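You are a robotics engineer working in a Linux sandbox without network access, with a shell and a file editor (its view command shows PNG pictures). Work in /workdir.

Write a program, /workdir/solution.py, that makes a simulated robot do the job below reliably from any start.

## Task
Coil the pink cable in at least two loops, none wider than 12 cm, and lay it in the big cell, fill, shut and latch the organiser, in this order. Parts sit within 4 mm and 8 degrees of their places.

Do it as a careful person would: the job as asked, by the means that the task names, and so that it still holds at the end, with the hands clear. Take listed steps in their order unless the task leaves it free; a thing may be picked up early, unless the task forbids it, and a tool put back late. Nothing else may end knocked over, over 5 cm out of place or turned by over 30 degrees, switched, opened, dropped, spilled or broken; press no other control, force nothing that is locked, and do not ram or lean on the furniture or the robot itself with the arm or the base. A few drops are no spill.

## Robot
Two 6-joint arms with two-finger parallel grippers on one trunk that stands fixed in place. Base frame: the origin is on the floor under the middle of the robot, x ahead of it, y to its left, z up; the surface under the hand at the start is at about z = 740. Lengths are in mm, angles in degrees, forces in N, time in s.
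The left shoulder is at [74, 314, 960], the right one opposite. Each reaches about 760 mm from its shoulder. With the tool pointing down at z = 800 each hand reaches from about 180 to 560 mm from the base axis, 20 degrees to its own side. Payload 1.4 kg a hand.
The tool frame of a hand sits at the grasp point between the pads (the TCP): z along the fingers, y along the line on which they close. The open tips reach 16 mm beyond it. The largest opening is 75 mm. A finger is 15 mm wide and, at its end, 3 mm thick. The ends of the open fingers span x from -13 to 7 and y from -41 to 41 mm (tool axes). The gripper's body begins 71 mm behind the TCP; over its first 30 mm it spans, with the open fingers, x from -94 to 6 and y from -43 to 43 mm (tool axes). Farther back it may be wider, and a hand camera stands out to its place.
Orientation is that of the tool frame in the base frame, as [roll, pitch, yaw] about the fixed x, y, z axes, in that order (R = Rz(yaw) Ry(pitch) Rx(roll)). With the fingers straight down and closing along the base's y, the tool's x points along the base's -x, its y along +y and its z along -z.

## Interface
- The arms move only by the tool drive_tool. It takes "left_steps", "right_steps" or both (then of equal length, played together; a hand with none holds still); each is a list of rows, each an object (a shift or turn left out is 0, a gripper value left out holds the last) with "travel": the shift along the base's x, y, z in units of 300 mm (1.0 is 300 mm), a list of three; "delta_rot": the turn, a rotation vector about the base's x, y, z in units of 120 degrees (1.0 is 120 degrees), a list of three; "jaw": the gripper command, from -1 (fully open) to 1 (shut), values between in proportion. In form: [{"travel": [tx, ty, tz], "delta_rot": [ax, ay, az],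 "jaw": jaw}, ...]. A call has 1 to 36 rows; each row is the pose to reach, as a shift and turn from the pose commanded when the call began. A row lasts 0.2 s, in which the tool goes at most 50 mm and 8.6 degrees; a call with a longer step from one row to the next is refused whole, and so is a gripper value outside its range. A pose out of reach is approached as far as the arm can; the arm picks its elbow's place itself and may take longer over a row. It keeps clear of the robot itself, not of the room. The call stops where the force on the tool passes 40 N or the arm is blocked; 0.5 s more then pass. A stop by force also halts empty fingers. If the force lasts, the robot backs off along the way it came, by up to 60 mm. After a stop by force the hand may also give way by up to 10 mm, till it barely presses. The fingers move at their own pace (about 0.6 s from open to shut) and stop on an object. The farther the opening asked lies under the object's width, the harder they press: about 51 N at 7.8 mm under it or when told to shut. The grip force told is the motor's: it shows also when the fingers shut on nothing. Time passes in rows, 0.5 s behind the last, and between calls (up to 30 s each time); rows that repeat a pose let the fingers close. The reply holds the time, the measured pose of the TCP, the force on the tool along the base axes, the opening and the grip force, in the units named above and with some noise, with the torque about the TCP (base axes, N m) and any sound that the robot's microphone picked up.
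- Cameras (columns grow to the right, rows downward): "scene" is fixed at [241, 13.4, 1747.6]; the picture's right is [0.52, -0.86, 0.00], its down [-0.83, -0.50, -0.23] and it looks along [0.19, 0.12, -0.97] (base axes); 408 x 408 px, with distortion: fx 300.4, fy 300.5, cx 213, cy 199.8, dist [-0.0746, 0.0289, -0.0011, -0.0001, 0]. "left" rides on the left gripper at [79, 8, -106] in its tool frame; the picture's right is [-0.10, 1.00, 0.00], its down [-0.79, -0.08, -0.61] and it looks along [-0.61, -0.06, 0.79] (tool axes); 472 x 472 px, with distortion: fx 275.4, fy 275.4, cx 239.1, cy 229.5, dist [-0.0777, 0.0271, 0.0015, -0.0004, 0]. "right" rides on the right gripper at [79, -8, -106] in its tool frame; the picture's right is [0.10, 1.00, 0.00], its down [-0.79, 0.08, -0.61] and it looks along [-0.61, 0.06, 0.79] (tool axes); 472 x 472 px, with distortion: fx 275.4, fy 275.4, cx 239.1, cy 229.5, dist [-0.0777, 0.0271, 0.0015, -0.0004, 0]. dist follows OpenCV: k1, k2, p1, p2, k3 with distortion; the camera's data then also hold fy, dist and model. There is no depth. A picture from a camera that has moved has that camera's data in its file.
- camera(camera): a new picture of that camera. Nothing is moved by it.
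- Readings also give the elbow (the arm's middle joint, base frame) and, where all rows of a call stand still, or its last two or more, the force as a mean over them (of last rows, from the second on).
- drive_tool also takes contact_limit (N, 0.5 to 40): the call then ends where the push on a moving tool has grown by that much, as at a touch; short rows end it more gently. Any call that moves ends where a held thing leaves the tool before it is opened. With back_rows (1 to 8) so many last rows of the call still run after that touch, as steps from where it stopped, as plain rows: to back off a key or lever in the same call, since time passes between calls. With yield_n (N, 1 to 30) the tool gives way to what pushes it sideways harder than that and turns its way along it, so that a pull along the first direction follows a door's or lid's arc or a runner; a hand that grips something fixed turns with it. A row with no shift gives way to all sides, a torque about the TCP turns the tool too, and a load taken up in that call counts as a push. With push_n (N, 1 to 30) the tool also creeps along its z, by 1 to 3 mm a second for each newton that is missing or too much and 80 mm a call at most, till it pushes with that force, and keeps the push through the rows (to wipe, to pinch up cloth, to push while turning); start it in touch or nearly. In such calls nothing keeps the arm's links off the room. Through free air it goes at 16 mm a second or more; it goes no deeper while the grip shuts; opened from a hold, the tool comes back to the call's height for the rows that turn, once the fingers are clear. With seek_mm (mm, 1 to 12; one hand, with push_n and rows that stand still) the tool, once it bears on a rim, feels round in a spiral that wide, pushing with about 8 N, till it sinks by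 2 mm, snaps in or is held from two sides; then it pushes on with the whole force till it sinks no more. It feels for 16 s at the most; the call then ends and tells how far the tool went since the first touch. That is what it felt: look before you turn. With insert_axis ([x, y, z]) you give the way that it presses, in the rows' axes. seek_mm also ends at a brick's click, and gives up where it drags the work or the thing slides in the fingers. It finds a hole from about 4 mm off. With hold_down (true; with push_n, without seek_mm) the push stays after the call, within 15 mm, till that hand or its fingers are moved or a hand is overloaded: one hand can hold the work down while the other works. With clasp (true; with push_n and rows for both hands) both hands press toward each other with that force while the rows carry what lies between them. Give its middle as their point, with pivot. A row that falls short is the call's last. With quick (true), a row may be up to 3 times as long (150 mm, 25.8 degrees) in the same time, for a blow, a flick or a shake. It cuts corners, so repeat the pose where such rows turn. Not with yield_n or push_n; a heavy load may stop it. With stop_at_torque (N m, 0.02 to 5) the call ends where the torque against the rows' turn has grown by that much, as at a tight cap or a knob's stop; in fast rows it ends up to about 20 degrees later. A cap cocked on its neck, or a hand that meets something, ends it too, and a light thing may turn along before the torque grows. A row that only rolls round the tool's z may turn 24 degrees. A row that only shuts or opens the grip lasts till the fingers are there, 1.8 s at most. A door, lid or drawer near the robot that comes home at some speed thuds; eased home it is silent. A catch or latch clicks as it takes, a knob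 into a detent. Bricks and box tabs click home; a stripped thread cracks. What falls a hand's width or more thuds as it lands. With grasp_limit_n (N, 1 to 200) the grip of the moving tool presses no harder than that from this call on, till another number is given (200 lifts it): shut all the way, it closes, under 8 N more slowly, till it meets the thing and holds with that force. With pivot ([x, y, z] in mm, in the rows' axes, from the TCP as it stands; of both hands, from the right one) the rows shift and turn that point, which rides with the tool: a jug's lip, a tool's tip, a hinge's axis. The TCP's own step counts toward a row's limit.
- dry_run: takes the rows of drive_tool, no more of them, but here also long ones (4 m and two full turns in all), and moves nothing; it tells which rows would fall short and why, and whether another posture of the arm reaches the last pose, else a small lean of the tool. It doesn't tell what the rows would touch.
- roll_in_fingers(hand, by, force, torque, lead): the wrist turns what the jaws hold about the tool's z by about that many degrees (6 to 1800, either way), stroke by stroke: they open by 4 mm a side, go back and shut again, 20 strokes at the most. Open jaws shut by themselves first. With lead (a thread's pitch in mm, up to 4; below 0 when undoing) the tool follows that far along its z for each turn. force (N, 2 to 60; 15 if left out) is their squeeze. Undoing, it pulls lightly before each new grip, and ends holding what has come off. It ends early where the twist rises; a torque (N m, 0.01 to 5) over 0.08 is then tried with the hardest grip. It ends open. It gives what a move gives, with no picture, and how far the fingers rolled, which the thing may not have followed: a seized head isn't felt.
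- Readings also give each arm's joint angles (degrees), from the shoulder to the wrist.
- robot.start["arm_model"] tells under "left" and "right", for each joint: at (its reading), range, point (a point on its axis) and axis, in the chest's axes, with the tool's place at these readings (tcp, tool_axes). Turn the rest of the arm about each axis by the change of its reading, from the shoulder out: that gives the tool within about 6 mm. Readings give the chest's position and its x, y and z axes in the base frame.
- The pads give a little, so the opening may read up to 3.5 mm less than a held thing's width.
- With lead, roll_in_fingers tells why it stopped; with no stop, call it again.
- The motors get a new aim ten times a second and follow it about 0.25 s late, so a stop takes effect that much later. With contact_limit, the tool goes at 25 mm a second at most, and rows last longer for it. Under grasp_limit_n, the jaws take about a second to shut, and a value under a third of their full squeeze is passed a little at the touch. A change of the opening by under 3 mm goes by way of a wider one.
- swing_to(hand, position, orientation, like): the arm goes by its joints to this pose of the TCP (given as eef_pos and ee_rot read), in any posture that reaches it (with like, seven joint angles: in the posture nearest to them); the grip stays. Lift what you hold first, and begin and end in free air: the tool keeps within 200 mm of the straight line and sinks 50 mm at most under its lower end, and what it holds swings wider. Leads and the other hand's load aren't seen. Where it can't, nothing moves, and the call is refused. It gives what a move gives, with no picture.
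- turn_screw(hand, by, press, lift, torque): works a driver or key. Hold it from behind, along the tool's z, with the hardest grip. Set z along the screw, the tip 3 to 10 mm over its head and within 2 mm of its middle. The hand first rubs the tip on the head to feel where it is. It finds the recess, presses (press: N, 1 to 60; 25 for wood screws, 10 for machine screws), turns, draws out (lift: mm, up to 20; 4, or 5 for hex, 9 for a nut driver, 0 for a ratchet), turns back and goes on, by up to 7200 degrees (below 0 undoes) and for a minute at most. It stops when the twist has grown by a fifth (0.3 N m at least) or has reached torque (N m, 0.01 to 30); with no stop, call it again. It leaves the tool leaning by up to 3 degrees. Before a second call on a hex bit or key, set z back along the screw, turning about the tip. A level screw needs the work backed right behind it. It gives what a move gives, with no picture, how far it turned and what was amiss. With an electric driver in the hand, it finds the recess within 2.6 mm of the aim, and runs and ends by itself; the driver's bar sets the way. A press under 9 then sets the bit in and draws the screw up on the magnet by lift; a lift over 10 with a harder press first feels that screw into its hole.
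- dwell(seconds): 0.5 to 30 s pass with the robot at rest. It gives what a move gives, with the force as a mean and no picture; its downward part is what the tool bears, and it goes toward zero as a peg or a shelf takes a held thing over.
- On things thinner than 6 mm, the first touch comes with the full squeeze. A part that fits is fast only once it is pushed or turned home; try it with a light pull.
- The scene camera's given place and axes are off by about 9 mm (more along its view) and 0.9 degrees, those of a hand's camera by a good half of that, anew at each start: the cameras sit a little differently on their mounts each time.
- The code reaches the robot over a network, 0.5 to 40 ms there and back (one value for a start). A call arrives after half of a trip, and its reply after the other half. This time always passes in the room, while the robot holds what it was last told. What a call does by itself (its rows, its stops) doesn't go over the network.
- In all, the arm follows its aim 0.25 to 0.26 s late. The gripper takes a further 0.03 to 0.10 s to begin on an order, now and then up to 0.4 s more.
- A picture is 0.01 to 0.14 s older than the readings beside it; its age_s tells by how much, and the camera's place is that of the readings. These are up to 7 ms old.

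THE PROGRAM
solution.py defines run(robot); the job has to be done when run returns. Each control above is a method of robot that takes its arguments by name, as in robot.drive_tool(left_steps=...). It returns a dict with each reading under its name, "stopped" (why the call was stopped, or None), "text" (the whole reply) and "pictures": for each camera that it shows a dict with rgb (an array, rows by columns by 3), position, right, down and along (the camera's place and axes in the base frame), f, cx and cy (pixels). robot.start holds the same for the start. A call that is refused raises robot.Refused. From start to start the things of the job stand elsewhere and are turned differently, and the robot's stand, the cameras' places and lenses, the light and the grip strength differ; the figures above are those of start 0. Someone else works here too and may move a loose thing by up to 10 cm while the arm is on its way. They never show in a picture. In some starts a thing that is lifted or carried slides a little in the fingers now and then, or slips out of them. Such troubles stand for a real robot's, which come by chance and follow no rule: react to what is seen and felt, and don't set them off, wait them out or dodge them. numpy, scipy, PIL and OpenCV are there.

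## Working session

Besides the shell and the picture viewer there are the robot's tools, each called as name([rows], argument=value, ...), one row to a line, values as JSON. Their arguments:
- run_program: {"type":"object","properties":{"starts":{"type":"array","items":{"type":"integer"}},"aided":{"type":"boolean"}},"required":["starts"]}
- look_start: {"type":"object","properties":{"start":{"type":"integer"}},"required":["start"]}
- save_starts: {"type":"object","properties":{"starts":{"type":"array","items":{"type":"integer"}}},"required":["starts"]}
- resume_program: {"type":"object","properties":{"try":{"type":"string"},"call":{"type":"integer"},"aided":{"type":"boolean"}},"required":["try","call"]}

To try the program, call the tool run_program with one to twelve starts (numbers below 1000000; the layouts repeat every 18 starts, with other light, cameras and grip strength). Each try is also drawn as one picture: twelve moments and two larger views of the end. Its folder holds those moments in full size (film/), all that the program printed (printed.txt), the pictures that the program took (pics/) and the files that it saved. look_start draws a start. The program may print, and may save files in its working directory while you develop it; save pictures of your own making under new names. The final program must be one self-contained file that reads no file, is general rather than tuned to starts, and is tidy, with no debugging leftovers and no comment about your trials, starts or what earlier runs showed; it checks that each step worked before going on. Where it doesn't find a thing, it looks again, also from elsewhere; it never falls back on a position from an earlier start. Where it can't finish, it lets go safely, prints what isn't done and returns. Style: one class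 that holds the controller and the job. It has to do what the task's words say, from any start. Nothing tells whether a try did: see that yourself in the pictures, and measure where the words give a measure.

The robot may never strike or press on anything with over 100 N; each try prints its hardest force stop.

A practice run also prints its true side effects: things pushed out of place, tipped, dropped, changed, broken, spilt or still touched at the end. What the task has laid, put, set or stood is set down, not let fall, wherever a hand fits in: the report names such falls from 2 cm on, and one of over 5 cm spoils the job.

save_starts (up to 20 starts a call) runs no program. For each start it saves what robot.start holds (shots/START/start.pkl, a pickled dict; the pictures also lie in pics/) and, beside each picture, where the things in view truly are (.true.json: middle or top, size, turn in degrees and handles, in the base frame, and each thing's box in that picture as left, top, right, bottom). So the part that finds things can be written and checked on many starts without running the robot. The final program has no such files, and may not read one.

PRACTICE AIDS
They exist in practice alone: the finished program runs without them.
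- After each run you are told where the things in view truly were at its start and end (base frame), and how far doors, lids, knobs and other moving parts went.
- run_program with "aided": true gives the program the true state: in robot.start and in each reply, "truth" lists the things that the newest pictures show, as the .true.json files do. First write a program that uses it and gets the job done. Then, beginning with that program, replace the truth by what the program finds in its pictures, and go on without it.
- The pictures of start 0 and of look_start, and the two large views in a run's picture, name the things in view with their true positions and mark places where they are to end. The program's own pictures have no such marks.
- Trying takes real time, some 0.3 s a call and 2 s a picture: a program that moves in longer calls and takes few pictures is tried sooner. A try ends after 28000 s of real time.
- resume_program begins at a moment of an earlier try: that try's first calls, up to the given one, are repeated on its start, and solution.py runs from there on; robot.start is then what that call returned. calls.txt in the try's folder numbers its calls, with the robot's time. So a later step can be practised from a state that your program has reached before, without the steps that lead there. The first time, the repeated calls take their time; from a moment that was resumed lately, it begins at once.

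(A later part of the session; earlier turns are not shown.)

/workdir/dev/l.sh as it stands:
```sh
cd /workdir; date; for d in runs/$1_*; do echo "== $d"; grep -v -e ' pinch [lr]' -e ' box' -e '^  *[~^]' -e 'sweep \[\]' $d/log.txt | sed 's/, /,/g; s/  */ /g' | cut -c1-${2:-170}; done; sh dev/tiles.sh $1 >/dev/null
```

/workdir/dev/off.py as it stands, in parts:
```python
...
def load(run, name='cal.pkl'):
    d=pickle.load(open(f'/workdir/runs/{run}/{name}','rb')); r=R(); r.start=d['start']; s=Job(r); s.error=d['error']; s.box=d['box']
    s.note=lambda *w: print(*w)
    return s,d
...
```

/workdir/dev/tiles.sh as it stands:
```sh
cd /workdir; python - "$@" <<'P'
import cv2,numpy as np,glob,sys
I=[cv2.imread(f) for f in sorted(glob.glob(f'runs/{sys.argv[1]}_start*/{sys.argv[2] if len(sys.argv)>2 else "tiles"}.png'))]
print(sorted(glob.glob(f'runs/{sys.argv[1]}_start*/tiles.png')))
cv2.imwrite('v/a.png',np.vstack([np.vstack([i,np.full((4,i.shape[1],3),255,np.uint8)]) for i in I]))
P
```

run_program(starts=[5,9,12,6,10,11], aided=true)

```text
start 5: the program ran to its end; ended at 223 s after 163 calls; force stops 0; side effects: none; picture: runs/057_start5/film.png
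truly, at the start (base frame, mm): pink cable middle [343.0, -236.0, 742.0]; big cell top [258.0, -6.0, 742.0], turned -67.0 degrees; guest cable organiser middle [243.0, 24.0, 753.0], turned -67.0 degrees; strapped white cable middle [248.0, 99.0, 752.0], turned -67.0 degrees; strapped white cable middle [244.0, 220.0, 750.0], turned -149.0 degrees; organiser lid middle [365.0, 75.0, 751.0], turned to 188.4 degrees (shut 0.0, open 200.0); small pink plug middle [509.0, -220.0, 743.0], turned -103.0 degrees; wide pink plug middle [523.0, -162.0, 744.0], turned -103.0 degrees; leaflet middle [679.0, 81.0, 873.0], turned -93.0 degrees
truly, at the end (base frame, mm): pink cable middle [343.0, -236.0, 742.0]; big cell top [319.0, -11.0, 742.0], turned -74.0 degrees; guest cable organiser middle [308.0, 21.0, 753.0], turned -74.0 degrees; strapped white cable middle [319.0, 98.0, 752.0], turned -72.0 degrees; strapped white cable middle [259.0, 74.0, 752.0], turned -73.0 degrees; small pink plug middle [509.0, -220.0, 743.0], turned -103.0 degrees; wide pink plug middle [523.0, -162.0, 744.0], turned -103.0 degrees; right organiser latch middle [262.0, -51.0, 764.0], turned to 0.0 degrees (shut 0.0, open 110.0); left organiser latch middle [231.0, 57.0, 764.0], turned to 0.0 degrees (shut 0.0, open 110.0)
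truly, parts that move: organiser lid turns from 0 (shut) to 200 (open) degrees: 188.4 at the start, -0 to 189.5 on the way, -0 at the end; left organiser latch turns from 0 (shut) to 110 (open) degrees: 88 at the start, -0 to 88 on the way, 0 at the end; right organiser latch turns from 0 (shut) to 110 (open) degrees: 88 at the start, -0 to 88 on the way, 0 at the end

start 9: the program ran to its end; ended at 168 s after 116 calls; force stops 0; side effects: none; picture: runs/057_start9/film.png
truly, at the start (base frame, mm): pink cable middle [311.0, -261.0, 742.0]; big cell top [240.0, 100.0, 742.0], turned -124.0 degrees; guest cable organiser middle [258.0, 129.0, 753.0], turned -124.0 degrees; strapped white cable middle [323.0, 165.0, 752.0], turned -124.0 degrees; strapped white cable middle [355.0, 325.0, 750.0], turned 33.0 degrees; right organiser latch middle [396.0, -33.0, 743.0], turned to 88.0 degrees (shut 0.0, open 110.0); organiser lid middle [367.0, 55.0, 751.0], turned to 188.4 degrees (shut 0.0, open 200.0); wide pink plug middle [451.0, -177.0, 744.0], turned -70.0 degrees
truly, at the end (base frame, mm): pink cable middle [311.0, -261.0, 742.0]; big cell top [296.0, 102.0, 742.0], turned -124.0 degrees; guest cable organiser middle [313.0, 130.0, 753.0], turned -124.0 degrees; strapped white cable middle [378.0, 167.0, 752.0], turned -124.0 degrees; strapped white cable middle [326.0, 206.0, 764.0], turned -125.0 degrees; organiser lid middle [422.0, 56.0, 751.0], turned to 188.4 degrees (shut 0.0, open 200.0); small pink plug middle [472.0, -234.0, 743.0], turned -70.0 degrees; wide pink plug middle [451.0, -177.0, 744.0], turned -70.0 degrees; leaflet middle [689.0, 100.0, 873.0], turned -90.0 degrees
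truly, parts that move: right organiser latch turns from 0 (shut) to 110 (open) degrees: 88 at the start, 88 to 88 on the way, 88 at the end; organiser lid turns from 0 (shut) to 200 (open) degrees: 188.4 at the start, 186.2 to 189.3 on the way, 188.4 at the end; left organiser latch turns from 0 (shut) to 110 (open) degrees: 88 at the start, 88 to 88 on the way, 88 at the end
EXC

start 12: the program ran to its end; ended at 149 s after 118 calls; force stops 0; side effects: none; picture: runs/057_start12/film.png
truly, at the start (base frame, mm): pink cable middle [331.0, -89.0, 742.0]; big cell top [292.0, 122.0, 742.0], turned -55.0 degrees; guest cable organiser middle [271.0, 149.0, 753.0], turned -55.0 degrees; strapped white cable middle [261.0, 223.0, 752.0], turned -55.0 degrees; strapped white cable middle [278.0, 376.0, 750.0], turned -138.0 degrees; organiser lid middle [380.0, 224.0, 751.0], turned to 188.4 degrees (shut 0.0, open 200.0); small pink plug middle [487.0, -80.0, 743.0], turned -112.0 degrees; wide pink plug middle [509.0, -24.0, 744.0], turned -112.0 degrees; leaflet middle [663.0, 99.0, 873.0], turned -87.0 degrees
truly, at the end (base frame, mm): pink cable middle [331.0, -90.0, 742.0]; big cell top [338.0, 119.0, 742.0], turned -66.0 degrees; guest cable organiser middle [322.0, 148.0, 753.0], turned -66.0 degrees; strapped white cable middle [325.0, 224.0, 752.0], turned -65.0 degrees; strapped white cable middle [267.0, 194.0, 752.0], turned -65.0 degrees; organiser lid middle [443.0, 203.0, 751.0], turned to 188.4 degrees (shut 0.0, open 200.0); left organiser latch middle [486.0, 284.0, 743.0], turned to 88.0 degrees (shut 0.0, open 110.0); wide pink plug middle [511.0, -26.0, 744.0], turned -111.0 degrees; small pink plug middle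 [487.0, -80.0, 743.0], turned -112.0 degrees; leaflet middle [663.0, 99.0, 873.0], turned -87.0 degrees
truly, parts that move: organiser lid turns from 0 (shut) to 200 (open) degrees: 188.4 at the start, 186 to 188.4 on the way, 188.4 at the end; left organiser latch turns from 0 (shut) to 110 (open) degrees: 88 at the start, 88 to 88 on the way, 88 at the end; right organiser latch turns from 0 (shut) to 110 (open) degrees: 88 at the start, 88 to 88 on the way, 88 at the end
EXC

start 6: the program ran to its end; ended at 250 s after 193 calls; force stops 0; side effects: none; picture: runs/057_start6/film.png
truly, at the start (base frame, mm): pink cable middle [392.0, -352.0, 742.0]; big cell top [322.0, -91.0, 742.0], turned -100.0 degrees; guest cable organiser middle [327.0, -58.0, 753.0], turned -100.0 degrees; strapped white cable middle [371.0, 2.0, 752.0], turned -100.0 degrees; strapped white cable middle [527.0, 115.0, 750.0], turned 58.0 degrees; organiser lid middle [457.0, -82.0, 751.0], turned to 188.4 degrees (shut 0.0, open 200.0); wide pink plug middle [545.0, -359.0, 744.0], turned -122.0 degrees; small pink plug middle [513.0, -410.0, 743.0], turned -122.0 degrees
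truly, at the end (base frame, mm): pink cable middle [392.0, -352.0, 742.0]; big cell top [308.0, -100.0, 742.0], turned -104.0 degrees; guest cable organiser middle [314.0, -68.0, 753.0], turned -104.0 degrees; strapped white cable middle [364.0, -7.0, 752.0], turned -103.0 degrees; strapped white cable middle [299.0, 5.0, 752.0], turned -102.0 degrees; small pink plug middle [513.0, -410.0, 743.0], turned -122.0 degrees; wide pink plug middle [545.0, -359.0, 744.0], turned -122.0 degrees; right organiser latch middle [238.0, -106.0, 764.0], turned to 0.0 degrees (shut 0.0, open 110.0); organiser lid middle [316.0, -68.0, 773.0], turned to -0.0 degrees (shut 0.0, open 200.0)
truly, parts that move: organiser lid turns from 0 (shut) to 200 (open) degrees: 188.4 at the start, -0 to 189.7 on the way, -0 at the end; left organiser latch turns from 0 (shut) to 110 (open) degrees: 88 at the start, -0 to 88.1 on the way, 0 at the end; right organiser latch turns from 0 (shut) to 110 (open) degrees: 88 at the start, 0 to 88 on the way, 0 at the end

start 10: the program ran to its end; ended at 161 s after 124 calls; force stops 0; side effects: none; picture: runs/057_start10/film.png
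truly, at the start (base frame, mm): pink cable middle [365.0, -256.0, 742.0]; big cell top [355.0, 145.0, 742.0], turned -67.0 degrees; guest cable organiser middle [340.0, 175.0, 753.0], turned -67.0 degrees; strapped white cable middle [345.0, 250.0, 752.0], turned -67.0 degrees; strapped white cable middle [280.0, 367.0, 750.0], turned 134.0 degrees; organiser lid middle [462.0, 226.0, 751.0], turned to 188.4 degrees (shut 0.0, open 200.0); wide pink plug middle [511.0, -184.0, 744.0], turned -74.0 degrees; small pink plug middle [527.0, -242.0, 743.0], turned -75.0 degrees
truly, at the end (base frame, mm): pink cable middle [365.0, -256.0, 742.0]; big cell top [303.0, 151.0, 742.0], turned -77.0 degrees; guest cable organiser middle [293.0, 183.0, 753.0], turned -77.0 degrees; strapped white cable middle [311.0, 256.0, 752.0], turned -77.0 degrees; strapped white cable middle [248.0, 237.0, 752.0], turned -76.0 degrees; organiser lid middle [422.0, 213.0, 751.0], turned to 188.4 degrees (shut 0.0, open 200.0); left organiser latch middle [480.0, 284.0, 743.0], turned to 88.1 degrees (shut 0.0, open 110.0); small pink plug middle [527.0, -242.0, 743.0], turned -75.0 degrees; wide pink plug middle [511.0, -184.0, 744.0], turned -74.0 degrees
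truly, parts that move: organiser lid turns from 0 (shut) to 200 (open) degrees: 188.4 at the start, 90.6 to 189.6 on the way, 188.4 at the end; left organiser latch turns from 0 (shut) to 110 (open) degrees: 88 at the start, 88 to 88.1 on the way, 88.1 at the end; right organiser latch turns from 0 (shut) to 110 (open) degrees: 88 at the start, 88 to 88.1 on the way, 88.1 at the end
EXC

start 11: the program ran to its end; ended at 214 s after 159 calls; force stops 0; side effects: none; picture: runs/057_start11/film.png
truly, at the start (base frame, mm): pink cable middle [318.0, -271.0, 742.0]; big cell top [419.0, -26.0, 742.0], turned -69.0 degrees; guest cable organiser middle [405.0, 4.0, 753.0], turned -69.0 degrees; strapped white cable middle [413.0, 79.0, 752.0], turned -69.0 degrees; strapped white cable middle [382.0, 204.0, 750.0], turned -165.0 degrees; wide pink plug middle [417.0, -241.0, 744.0], turned -120.0 degrees; small pink plug middle [387.0, -293.0, 743.0], turned -120.0 degrees; organiser lid middle [529.0, 51.0, 751.0], turned to 188.4 degrees (shut 0.0, open 200.0); leaflet middle [721.0, -126.0, 873.0], turned -91.0 degrees
truly, at the end (base frame, mm): pink cable middle [318.0, -271.0, 742.0]; big cell top [369.0, -19.0, 742.0], turned -74.0 degrees; guest cable organiser middle [358.0, 13.0, 753.0], turned -74.0 degrees; strapped white cable middle [369.0, 89.0, 752.0], turned -72.0 degrees; strapped white cable middle [309.0, 68.0, 752.0], turned -73.0 degrees; small pink plug middle [386.0, -293.0, 743.0], turned -120.0 degrees; wide pink plug middle [417.0, -241.0, 744.0], turned -120.0 degrees; left organiser latch middle [281.0, 49.0, 764.0], turned to 0.0 degrees (shut 0.0, open 110.0); right organiser latch middle [312.0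, -59.0, 764.0], turned to 0.0 degrees (shut 0.0, open 110.0)
truly, parts that move: organiser lid turns from 0 (shut) to 200 (open) degrees: 188.4 at the start, -0 to 189.6 on the way, -0 at the end; left organiser latch turns from 0 (shut) to 110 (open) degrees: 88 at the start, -0 to 88 on the way, 0 at the end; right organiser latch turns from 0 (shut) to 110 (open) degrees: 88 at the start, -0 to 97.4 on the way, 0 at the end
```

```bash
cd /workdir && sh dev/l.sh 057 130
```

```text
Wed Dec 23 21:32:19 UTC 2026
== runs/057_start10
33.2 room 0 -5
56.6 relocate 33 263 [-2.4 1.2 0.1]
58.8 room 0 0
62.8 bundle 0.44 [448.5 231.1 95.5 0. ]
64.8 bundle 0.45 [450. 230.9 101. 0. ]
67.9 bundle 0.44 [448.6 231.3 95.4 0. ]
69.9 bundle 0.45 [450. 230.7 100.5 0. ]
74.0 bundle 0.38 [450.5 232.9 92.5 0. ]
76.0 bundle 0.36 [599.5 210.2 6.5 0. ]
81.1 bundle 0.79 [270.6 368.4 225. 0. ]
89.5 white [0 8 0] 13.8 [281. 233. 19. 2.]
97.8 relocate 23 183 [-0.8 2.5 -0.1]
97.8 held 0.43 [2.9 3.1 0. 0. ] 0.0
97.8 miss [-2.9 0.8] -0.4
98.8 relocate 22 171 [-0.5 -0. 0. ]
98.8 held 0.42 [2.9 3.4 0. 0. ] 0.0
98.8 miss [-0.5 -0.1] 0.0
102.0 down [0.1 1.7 3.7]
106.6 relocate 32 255 [1.5 0.9 0.4]
106.6 packed 0.8 [-0.4 3.9] 1.4 1.2
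108.7 relocate 34 244 [ 0.2 -3.1 -0.3]
108.7 lid [(185,41),(182,53),(188.4,126)]
108.7 room -16 5
122.6 relocate 33 249 [-3.5 -1.3 -0.7]
124.7 room 0 0
150.7 spy pushed (293,183,-77) 90.6
153.3 spy low (293,183,-77) 88.1 188.4 88.1
154.8 spy out (293,183,-77) 88.1 188.4 88.1
161.4 relocate 30 218 [-29.4 4.6 -9.1]
161.4 lid [(182,38),(185,70),(188.4,161)]
161.4 Traceback (most recent call last):
 File "solution.py",line 1322,in run
 try: test(s,robot)
 File "solution.py",line 1307,in test
 s.shut(); s.snap('shut')
 File "solution.py",line 1235,in shut
 self.make_room()
 File "solution.py",line 1176,in make_room
 raise self.Failed('the organiser stands out of reach')
<run_path>.Job.Failed: the organiser stands out of reach

== runs/057_start11
37.2 room -8 0
64.8 relocate 30 235 [-1.1 -1.1 0.3]
67.6 room 0 0
74.7 bundle 0.78 [371.5 217.1 285.5 0. ]
80.9 white [180 8 0] 13.3 [330. 187. 152. 0.]
89.4 down [ 1.7 -0.5 5.9]
97.0 bundle 0.78 [330. 191.7 155. 0. ]
104.4 white [0 8 0] 13.7 [341. 69. 23. 2.]
110.3 relocate 24 191 [-1.4 0.2 -0.1]
110.3 held 0.28 [2.4 9.5 0. 0. ] 0.0
110.3 miss [-3. -1.] -0.7
111.3 relocate 25 202 [-0.3 0.2 -0.1]
111.3 held 0.3 [ 2.4 10.4 0. 0. ] 0.0
111.3 miss [0.1 0.5] 0.0
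114.6 down [ 0.4 -1.6 7.4]
119.3 relocate 29 250 [1.8 1.3 0.3]
119.3 packed 0.73 [ 0.2 -0.1] 1.3 1.6
121.4 relocate 34 266 [ 1.2 -0.2 0.1]
121.4 lid [(182,40),(22,52),(188.4,145)]
121.4 room -40 0
137.0 relocate 31 235 [ 0.3 -1.6 -0.2]
139.8 room 0 0
165.5 spy pushed (348,14,-73) 69.7 90.7
168.2 spy low (351,11,-75) 19.0 90.7
169.7 spy out (351,11,-75) -0.0 90.7
176.3 relocate 32 219 [-6.5 4.5 -6.1]
176.3 lid [(0,64),(6,68),(3,76)]
178.2 relocate 30 207 [ 0.7 -0.4 0.1]
183.0 spy down (351,11,-75) 26.2 -0.0 90.7
184.2 pressed [ 2.5 -1.3 -0.9]
185.3 spy 64 (354,11,-75) -0.0 -0.0 90.7
194.3 relocate 32 173 [3.1 1.1 0.2]
199.8 spy down (354,11,-75) 0.0 -0.0 27.1
200.9 pressed [ 2.4 1.7 -3.2]
202.1 spy 64 (359,14,-74) 0.0 -0.0 -0.0
211.5 relocate 32 222 [3.5 1.6 0.1]
== runs/057_start12
39.7 room 48 -10
68.3 relocate 35 278 [-2.2 -0.2 0.3]
70.4 room 0 0
76.7 bundle 0.78 [262.7 383. 313. 0. ]
84.5 white [180 8 0] 23.8 [330. 322. 180. 0.]
89.8 bundle 0.77 [255.8 385.6 313.5 0. ]
97.7 white [180 8 0] 23.9 [330. 322. 180. 0.]
102.8 bundle 0.76 [243.3 386.7 309.5 0. ]
108.6 white [180 0 0] 13.7 [330. 322. 155. 0.]
117.7 down [ 3.4 -0.4 4.5]
125.3 bundle 0.74 [332.8 323.4 156. 0. ]
132.2 white [0 8 0] 13.7 [253. 205. 26. 2.]
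138.1 relocate 24 209 [-1.9 2.6 0.2]
138.1 held 0.57 [-3.5 8. 0. 0. ] 7.0
138.1 miss [-3.4 -4. ] -0.1
139.1 relocate 24 211 [-0.5 -0.5 -0.1]
139.1 held 0.53 [-3.5 8. 0. 0. ] 7.0
139.1 miss [-0.8 -0.9] -0.0
142.4 down [ 0.5 -2. 8.7]
146.6 relocate 32 209 [ 2.8 -0. 0.2]
146.6 packed 0.78 [-0.6 3.8] 1.4 1.5
148.9 relocate 36 263 [ 1. -2. -0.2]
148.9 lid [(182,60),(185,72),(188.4,158)]
148.9 Traceback (most recent call last):
 File "solution.py",line 1322,in run
 try: test(s,robot)
 File "solution.py",line 1307,in test
 s.shut(); s.snap('shut')
 File "solution.py",line 1235,in shut
 self.make_room()
 File "solution.py",line 1176,in make_room
 raise self.Failed('the organiser stands out of reach')
<run_path>.Job.Failed: the organiser stands out of reach

== runs/057_start5
40.2 room 64 0
69.8 relocate 32 249 [-3.3 -1.5 -0.5]
72.6 room 0 0
79.6 bundle 0.82 [243.7 212.7 298. 0. ]
87.3 white [180 0 0] 14.1 [330. 184. 127. 0.]
96.9 down [ 1.2 -0.8 -2.8]
105.3 bundle 0.79 [328. 182.5 127. 0. ]
112.2 white [0 8 0] 13.6 [253. 66. 21. 2.]
117.7 relocate 24 186 [-1.8 2.1 0.2]
117.7 held 0.44 [-1.4 3.5 0. 0. ] 0.0
117.7 miss [-3.5 2.9] -0.1
118.7 relocate 25 187 [ 0.1 0.1 -0. ]
118.7 held 0.43 [-1.6 3.4 0. 0. ] 0.0
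118.7 miss [-0.2 -0.8] -0.1
122.0 down [-1.1 0.2 5.4]
126.3 relocate 35 265 [ 1.1 -0.4 0. ]
126.3 packed 0.74 [-0.6 3.6] 1.1 2.9
128.7 relocate 36 272 [ 3. -0.3 0.1]
128.7 lid [(72,83),(10,92),(188.4,170)]
128.7 room -8 0
144.2 relocate 32 245 [-0. -2.6 -0.1]
147.1 room 0 0
173.9 spy pushed (301,24,-72) 69.9
176.6 spy low (305,19,-74) 18.6
178.1 spy out (305,19,-74) -0.0
184.4 relocate 35 260 [-1.8 -5.6 -6.3]
184.4 lid [(3,56),(0,70),(6,77)]
186.4 relocate 31 240 [-0.7 -0.8 0.1]
191.2 spy down (305,19,-74) 33.4 -0.0
192.3 pressed [ 0.8 -1.9 -3.3]
193.5 spy 64 (305,19,-74) -0.0 -0.0
202.4 relocate 32 208 [-0.2 2.9 -0.1]
207.8 spy down (305,20,-74) 0.0 -0.0 16.0
208.9 pressed [ 0.4 0.4 -2.9]
210.1 spy 64 (308,21,-74) 0.0 -0.0 -0.0
219.8 relocate 33 242 [ 2.7 -0.2 0.1]
== runs/057_start6
37.8 room 0 0
55.6 bundle 0.52 [515.7 113. 142. 0. ]
65.1 white [0 8 0] 0.0 [300. 11. -12. 2.]
71.0 relocate 29 261 [-2.3 2. -0.1]
71.0 packed 0.34 [-33.4 7.7] -105.8 2.9
74.6 bundle 0.37 [547.5 128.4 58.5 0. ]
76.7 bundle 0.59 [564. 122.6 137. 0. ]
85.0 white [ 0 18 0] 23.9 [298. 13. -12. 2.]
90.7 relocate 30 260 [ 0.1 -0.1 0. ]
90.7 packed 0.34 [-33.1 7.3] -104.3 2.0
94.3 bundle 0.42 [556.3 123.9 120.5 0. ]
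96.3 bundle 0.63 [555.3 119.6 127.5 0. ]
102.8 white [ 0 18 0] 13.5 [298. 13. -12. 2.]
109.0 relocate 23 145 [-1.2 -0.8 -0.2]
109.0 held 0.24 [ 3.6 -9.6 0. 0. ] -0.0
109.0 miss [-2.6 -0.6] -0.9
110.0 relocate 23 132 [-0.2 0. 0. ]
110.0 held 0.29 [-9.4 -4.9 0. 0. ] -0.0
110.0 miss [ 0.5 -0.8] 0.1
113.4 down [ 1. -4.3 27.3]
118.0 relocate 30 252 [2.2 0.9 0.6]
118.0 packed 0.73 [ 1.1 -1.7] 9.6 1.8
125.3 white [0 8 0] 14.0 [298. 13. -12. 2.]
128.3 relocate 24 146 [-3. 5.9 -0.4]
128.3 held 0.24 [7.2 0.9 0. 0. ] 0.0
128.3 miss [-1.5 8.4] 0.2
129.6 relocate 24 146 [-0.3 0.2 0. ]
129.6 held 0.29 [7.8 1. 0. 0. ] 0.0
129.6 miss [ 0.8 -1.8] -0.4
130.6 relocate 24 143 [-0.3 0.1 -0.1]
130.6 held 0.3 [8. 1.1 0. 0. ] 0.0
130.6 miss [ 0.2 -1. ] -0.5
133.8 down [-0.4 3.7 22.6]
138.4 relocate 30 253 [ 6.9 -2.4 -0.7]
138.4 packed 0.73 [1.4 1.8] 0.5 2.0
140.6 relocate 33 260 [ 0.5 -3.7 -0.2]
140.6 lid [(22,43),(182,57),(188.4,109)]
140.6 room -24 5
155.0 relocate 31 256 [-1.3 -0.4 -1.3]
158.2 room 8 0
172.5 relocate 32 230 [-2.9 -3.6 -1.1]
175.7 room 0 0
200.9 spy pushed (306,-60,-102) 88.1 69.0
203.7 spy low (308,-64,-104) 17.8
205.2 spy out (308,-64,-104) -0.0
210.9 relocate 32 237 [-4.6 -3.2 -5.5]
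210.9 lid [(0,42),(15,43),(22,55)]
213.2 relocate 31 186 [-0.7 0. -0.2]
218.6 spy down (308,-64,-104) 15.9 -0.0
219.7 pressed [ 0.3 -0.1 -1.8]
220.9 spy 64 (312,-66,-105) -0.0 -0.0
230.2 relocate 30 216 [ 4.1 -1. -0.5]
235.0 spy down (312,-66,-105) 0.0 -0.0 36.3
236.2 pressed [ 1.8 0.7 -2.9]
237.3 spy 64 (314,-67,-104) 0.0 -0.0 0.0
246.7 relocate 32 167 [ 2.4 -2.6 0.2]
== runs/057_start9
39.6 room 48 0
84.6 relocate 33 283 [-0.7 0.2 -0.3]
86.9 room 0 0
90.2 bundle 0.76 [343.7 330.5 123. 0. ]
96.3 white [0 8 0] 13.7 [316. 206. -34. 2.]
98.4 short: 134 ['row 4 (left hand): the held thing left the tool; the commanded pose is now the measured one']
100.9 relocate 21 95 [-1.9 -1.2 -0.2]
100.9 held 0.23 [-1.6 2.9 0. 0. ] 0.0
100.9 miss [-8. 14.] -144.4
105.5 relocate 23 169 [3.1 4.6 0.3]
105.5 held 0.28 [-2.6 -6.6 0. 0. ] -0.0
105.5 miss [ 7.3 -10.4] -0.1
106.8 relocate 25 131 [ 0. -0.6 -0.1]
106.8 held 0.27 [-7. -3. 0. 0.] -0.0
106.8 miss [ 2. -2.8] 0.1
113.7 relocate 26 178 [-1.9 -0.8 0.3]
113.7 packed 0.32 [ -4.9 -18.5] -115.4 14.9
116.9 bundle 0.76 [326.7 342.4 121. 0. ]
122.8 white [0 8 0] 13.7 [315. 208. -34. 2.]
124.7 short: 151 ['row 3 (left hand): the held thing left the tool; the commanded pose is now the measured one']
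127.4 relocate 21 78 [-1.2 -3.3 -0.5]
127.4 held 0.19 [-4.1 1.1 0. 0. ] 0.0
127.4 miss [-9.4 11.6] -150.1
132.0 relocate 23 159 [2.9 4.5 0.3]
132.0 held 0.3 [ -1.6 -10.6 0. 0. ] -0.0
132.0 miss [ 9.3 -10.5] -0.4
133.2 relocate 26 129 [ 0.5 0.4 -0.1]
133.2 held 0.28 [-6.5 -2.5 0. 0. ] -0.0
133.2 miss [ 2.5 -2.1] 0.2
140.2 relocate 27 176 [-2.4 -1.7 0.2]
140.2 packed 0.32 [ -4.6 -18.8] -115.3 14.9
143.4 bundle 0.75 [302.8 359.1 133.5 0. ]
149.4 white [0 8 0] 13.7 [315. 208. -34. 2.]
156.2 relocate 22 115 [ 2.1 1.2 -0.2]
156.2 held 0.39 [ 1.9 -6.2 0. 0. ] -0.0
156.2 miss [0.3 1. ] -1.0
159.8 down [ 4.4 -2.3 11.7]
166.0 relocate 27 140 [0.7 1.2 0.3]
166.0 packed 0.59 [-3.4 -1.2] 0.5 -0.4
168.3 relocate 33 275 [ 0.6 -2. -0.3]
168.3 lid [(22,54),(15,59),(188.4,122)]
168.3 Traceback (most recent call last):
 File "solution.py",line 1322,in run
 try: test(s,robot)
 File "solution.py",line 1307,in test
 s.shut(); s.snap('shut')
 File "solution.py",line 1235,in shut
 self.make_room()
 File "solution.py",line 1176,in make_room
 raise self.Failed('the organiser stands out of reach')
<run_path>.Job.Failed: the organiser stands out of reach
```

View /workdir/v/a.png

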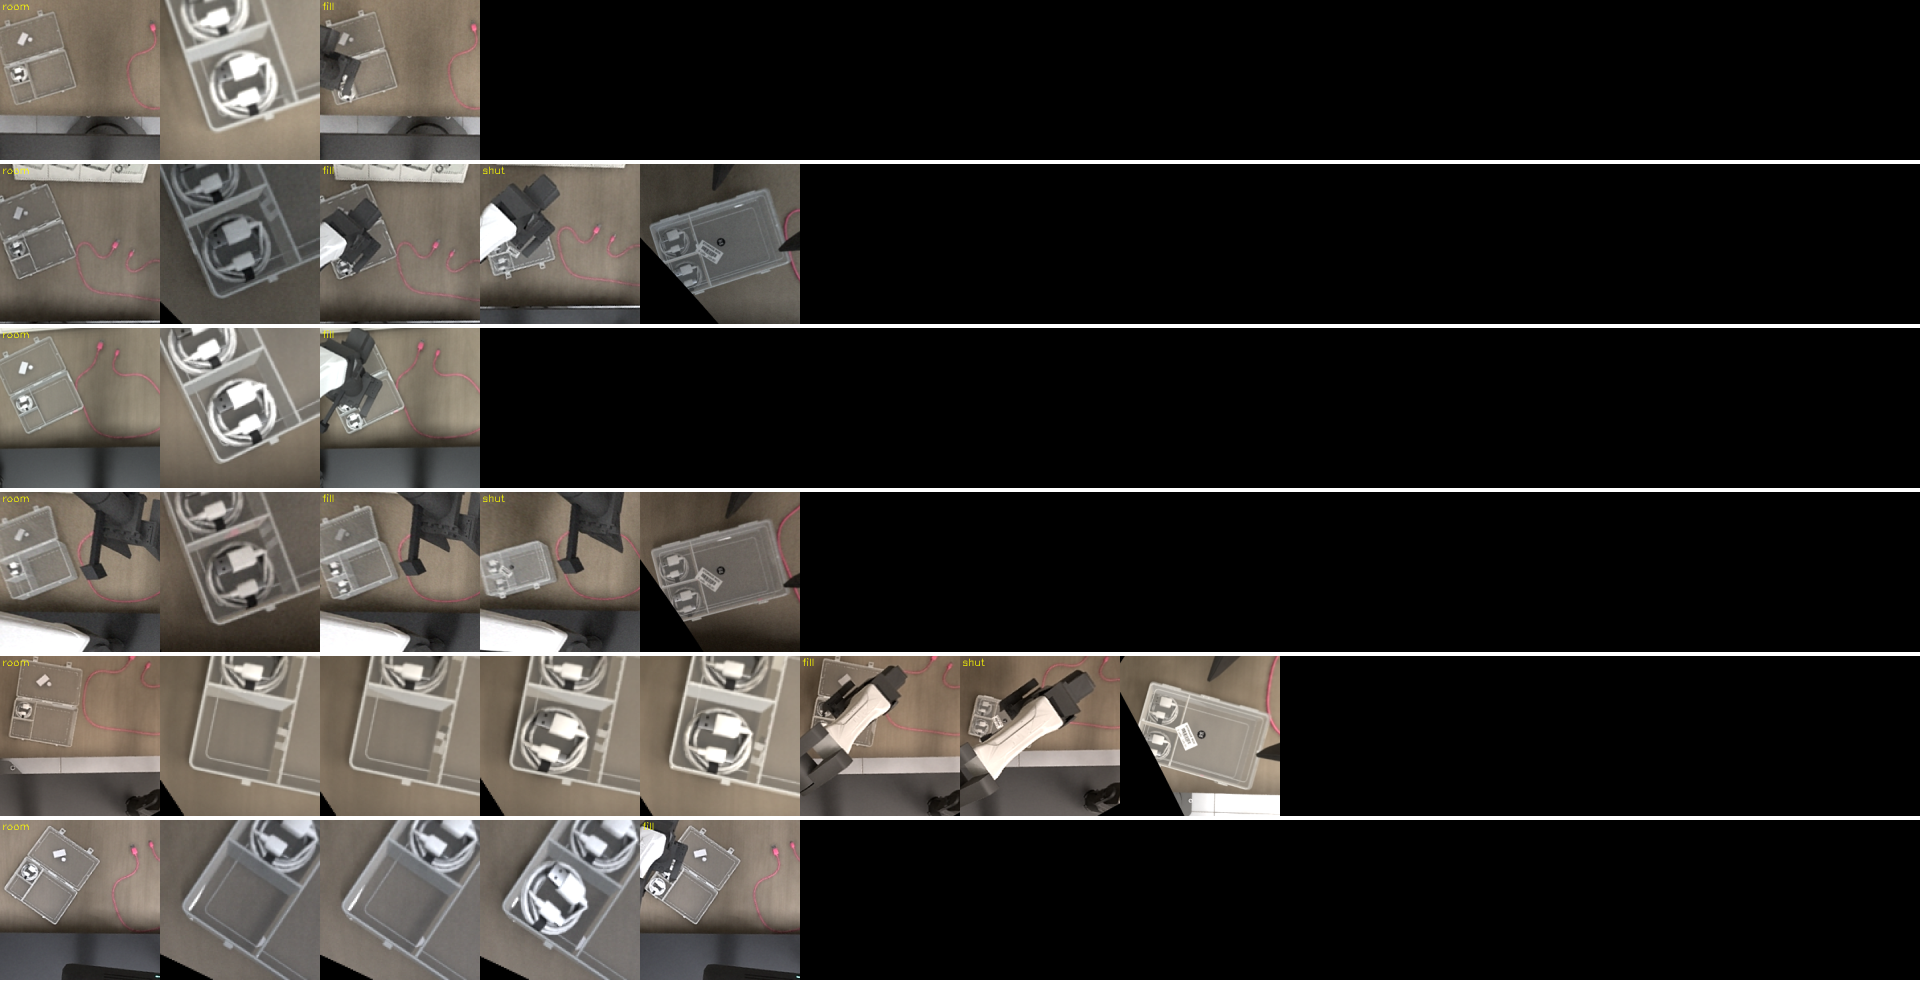

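```bash
cd /workdir; ls runs/057_start10/film runs/057_start10/pics | tr '\n' ' '; tail -32 runs/057_start10/calls.txt | cut -c1-150; python - <<'EOF'
import json,glob
for k in (0,5):
    for f in sorted(glob.glob(f'shots/{k}/pics/*.true.json'))[:3]:
        for t in json.load(open(f)):
            if 'white' in t['name'] or 'cell' in t['name']: print(k,{a:b for a,b in t.items() if a!='box'})
        break
EOF
```

```text
runs/057_start10/film: 00_0s.png 01_19s.png 02_33s.png 03_57s.png 04_65s.png 05_81s.png 06_94s.png 07_107s.png 08_119s.png 09_141s.png 10_151s.png 11_161s.png  runs/057_start10/pics: 000_left.json 000_left.png 000_right.json 000_right.png 000_scene.json 000_scene.png 005_left.json 005_left.png 007_left.json 007_left.png 009_left.json 009_left.png 012_left.json 012_left.png 014_left.json 014_left.png 016_left.json 016_left.png 018_left.json 018_left.png 021_left.json 021_left.png 025_right.json 025_right.png 027_right.json 027_right.png 029_right.json 029_right.png 031_right.json 031_right.png 047_left.json 047_left.png 049_scene.json 049_scene.png 052_left.json 052_left.png 054_left.json 054_left.png 057_left.json 057_left.png 059_left.json 059_left.png 061_left.json 061_left.png 064_left.json 064_left.png 066_left.json 066_left.png 068_left.json 068_left.png 071_left.json 071_left.png 073_left.json 073_left.png 075_left.json 075_left.png 078_left.json 078_left.png 090_left.json 090_left.png 093_left.json 093_left.png 100_left.json 100_left.png 101_scene.json 101_scene.png 104_left.json 104_left.png 117_left.json 117_left.png 137_scene.json 137_scene.png 140_scene.json 140_scene.png 142_scene.json 142_scene.png 146_left.json 146_left.png 93 115.6 s drive_tool
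94 117.3 s drive_tool
95 118.3 s drive_tool
96 119.4 s drive_tool
97 120.5 s drive_tool
98 122.6 s drive_tool
99 122.6 s camera
100 124.7 s drive_tool
101 126.7 s drive_tool
102 127.6 s drive_tool
103 128.6 s drive_tool
104 130.1 s drive_tool
105 131.4 s drive_tool
106 134.3 s drive_tool
107 137.6 s drive_tool
108 140.3 s drive_tool
109 141.5 s drive_tool
110 142.6 s drive_tool
111 143.5 s drive_tool
112 146.2 s drive_tool
113 147.5 s drive_tool
114 150.7 s drive_tool
115 150.7 s camera
116 151.6 s drive_tool
117 153.3 s drive_tool
118 153.3 s camera
119 154.8 s drive_tool
120 154.8 s camera
121 157.8 s drive_tool
122 158.9 s drive_tool
123 161.4 s drive_tool
124 161.4 s cameraTraceback (most recent call last):
  File "<stdin>", line 5, in <module>
TypeError: string indices must be integers, not 'str'
```

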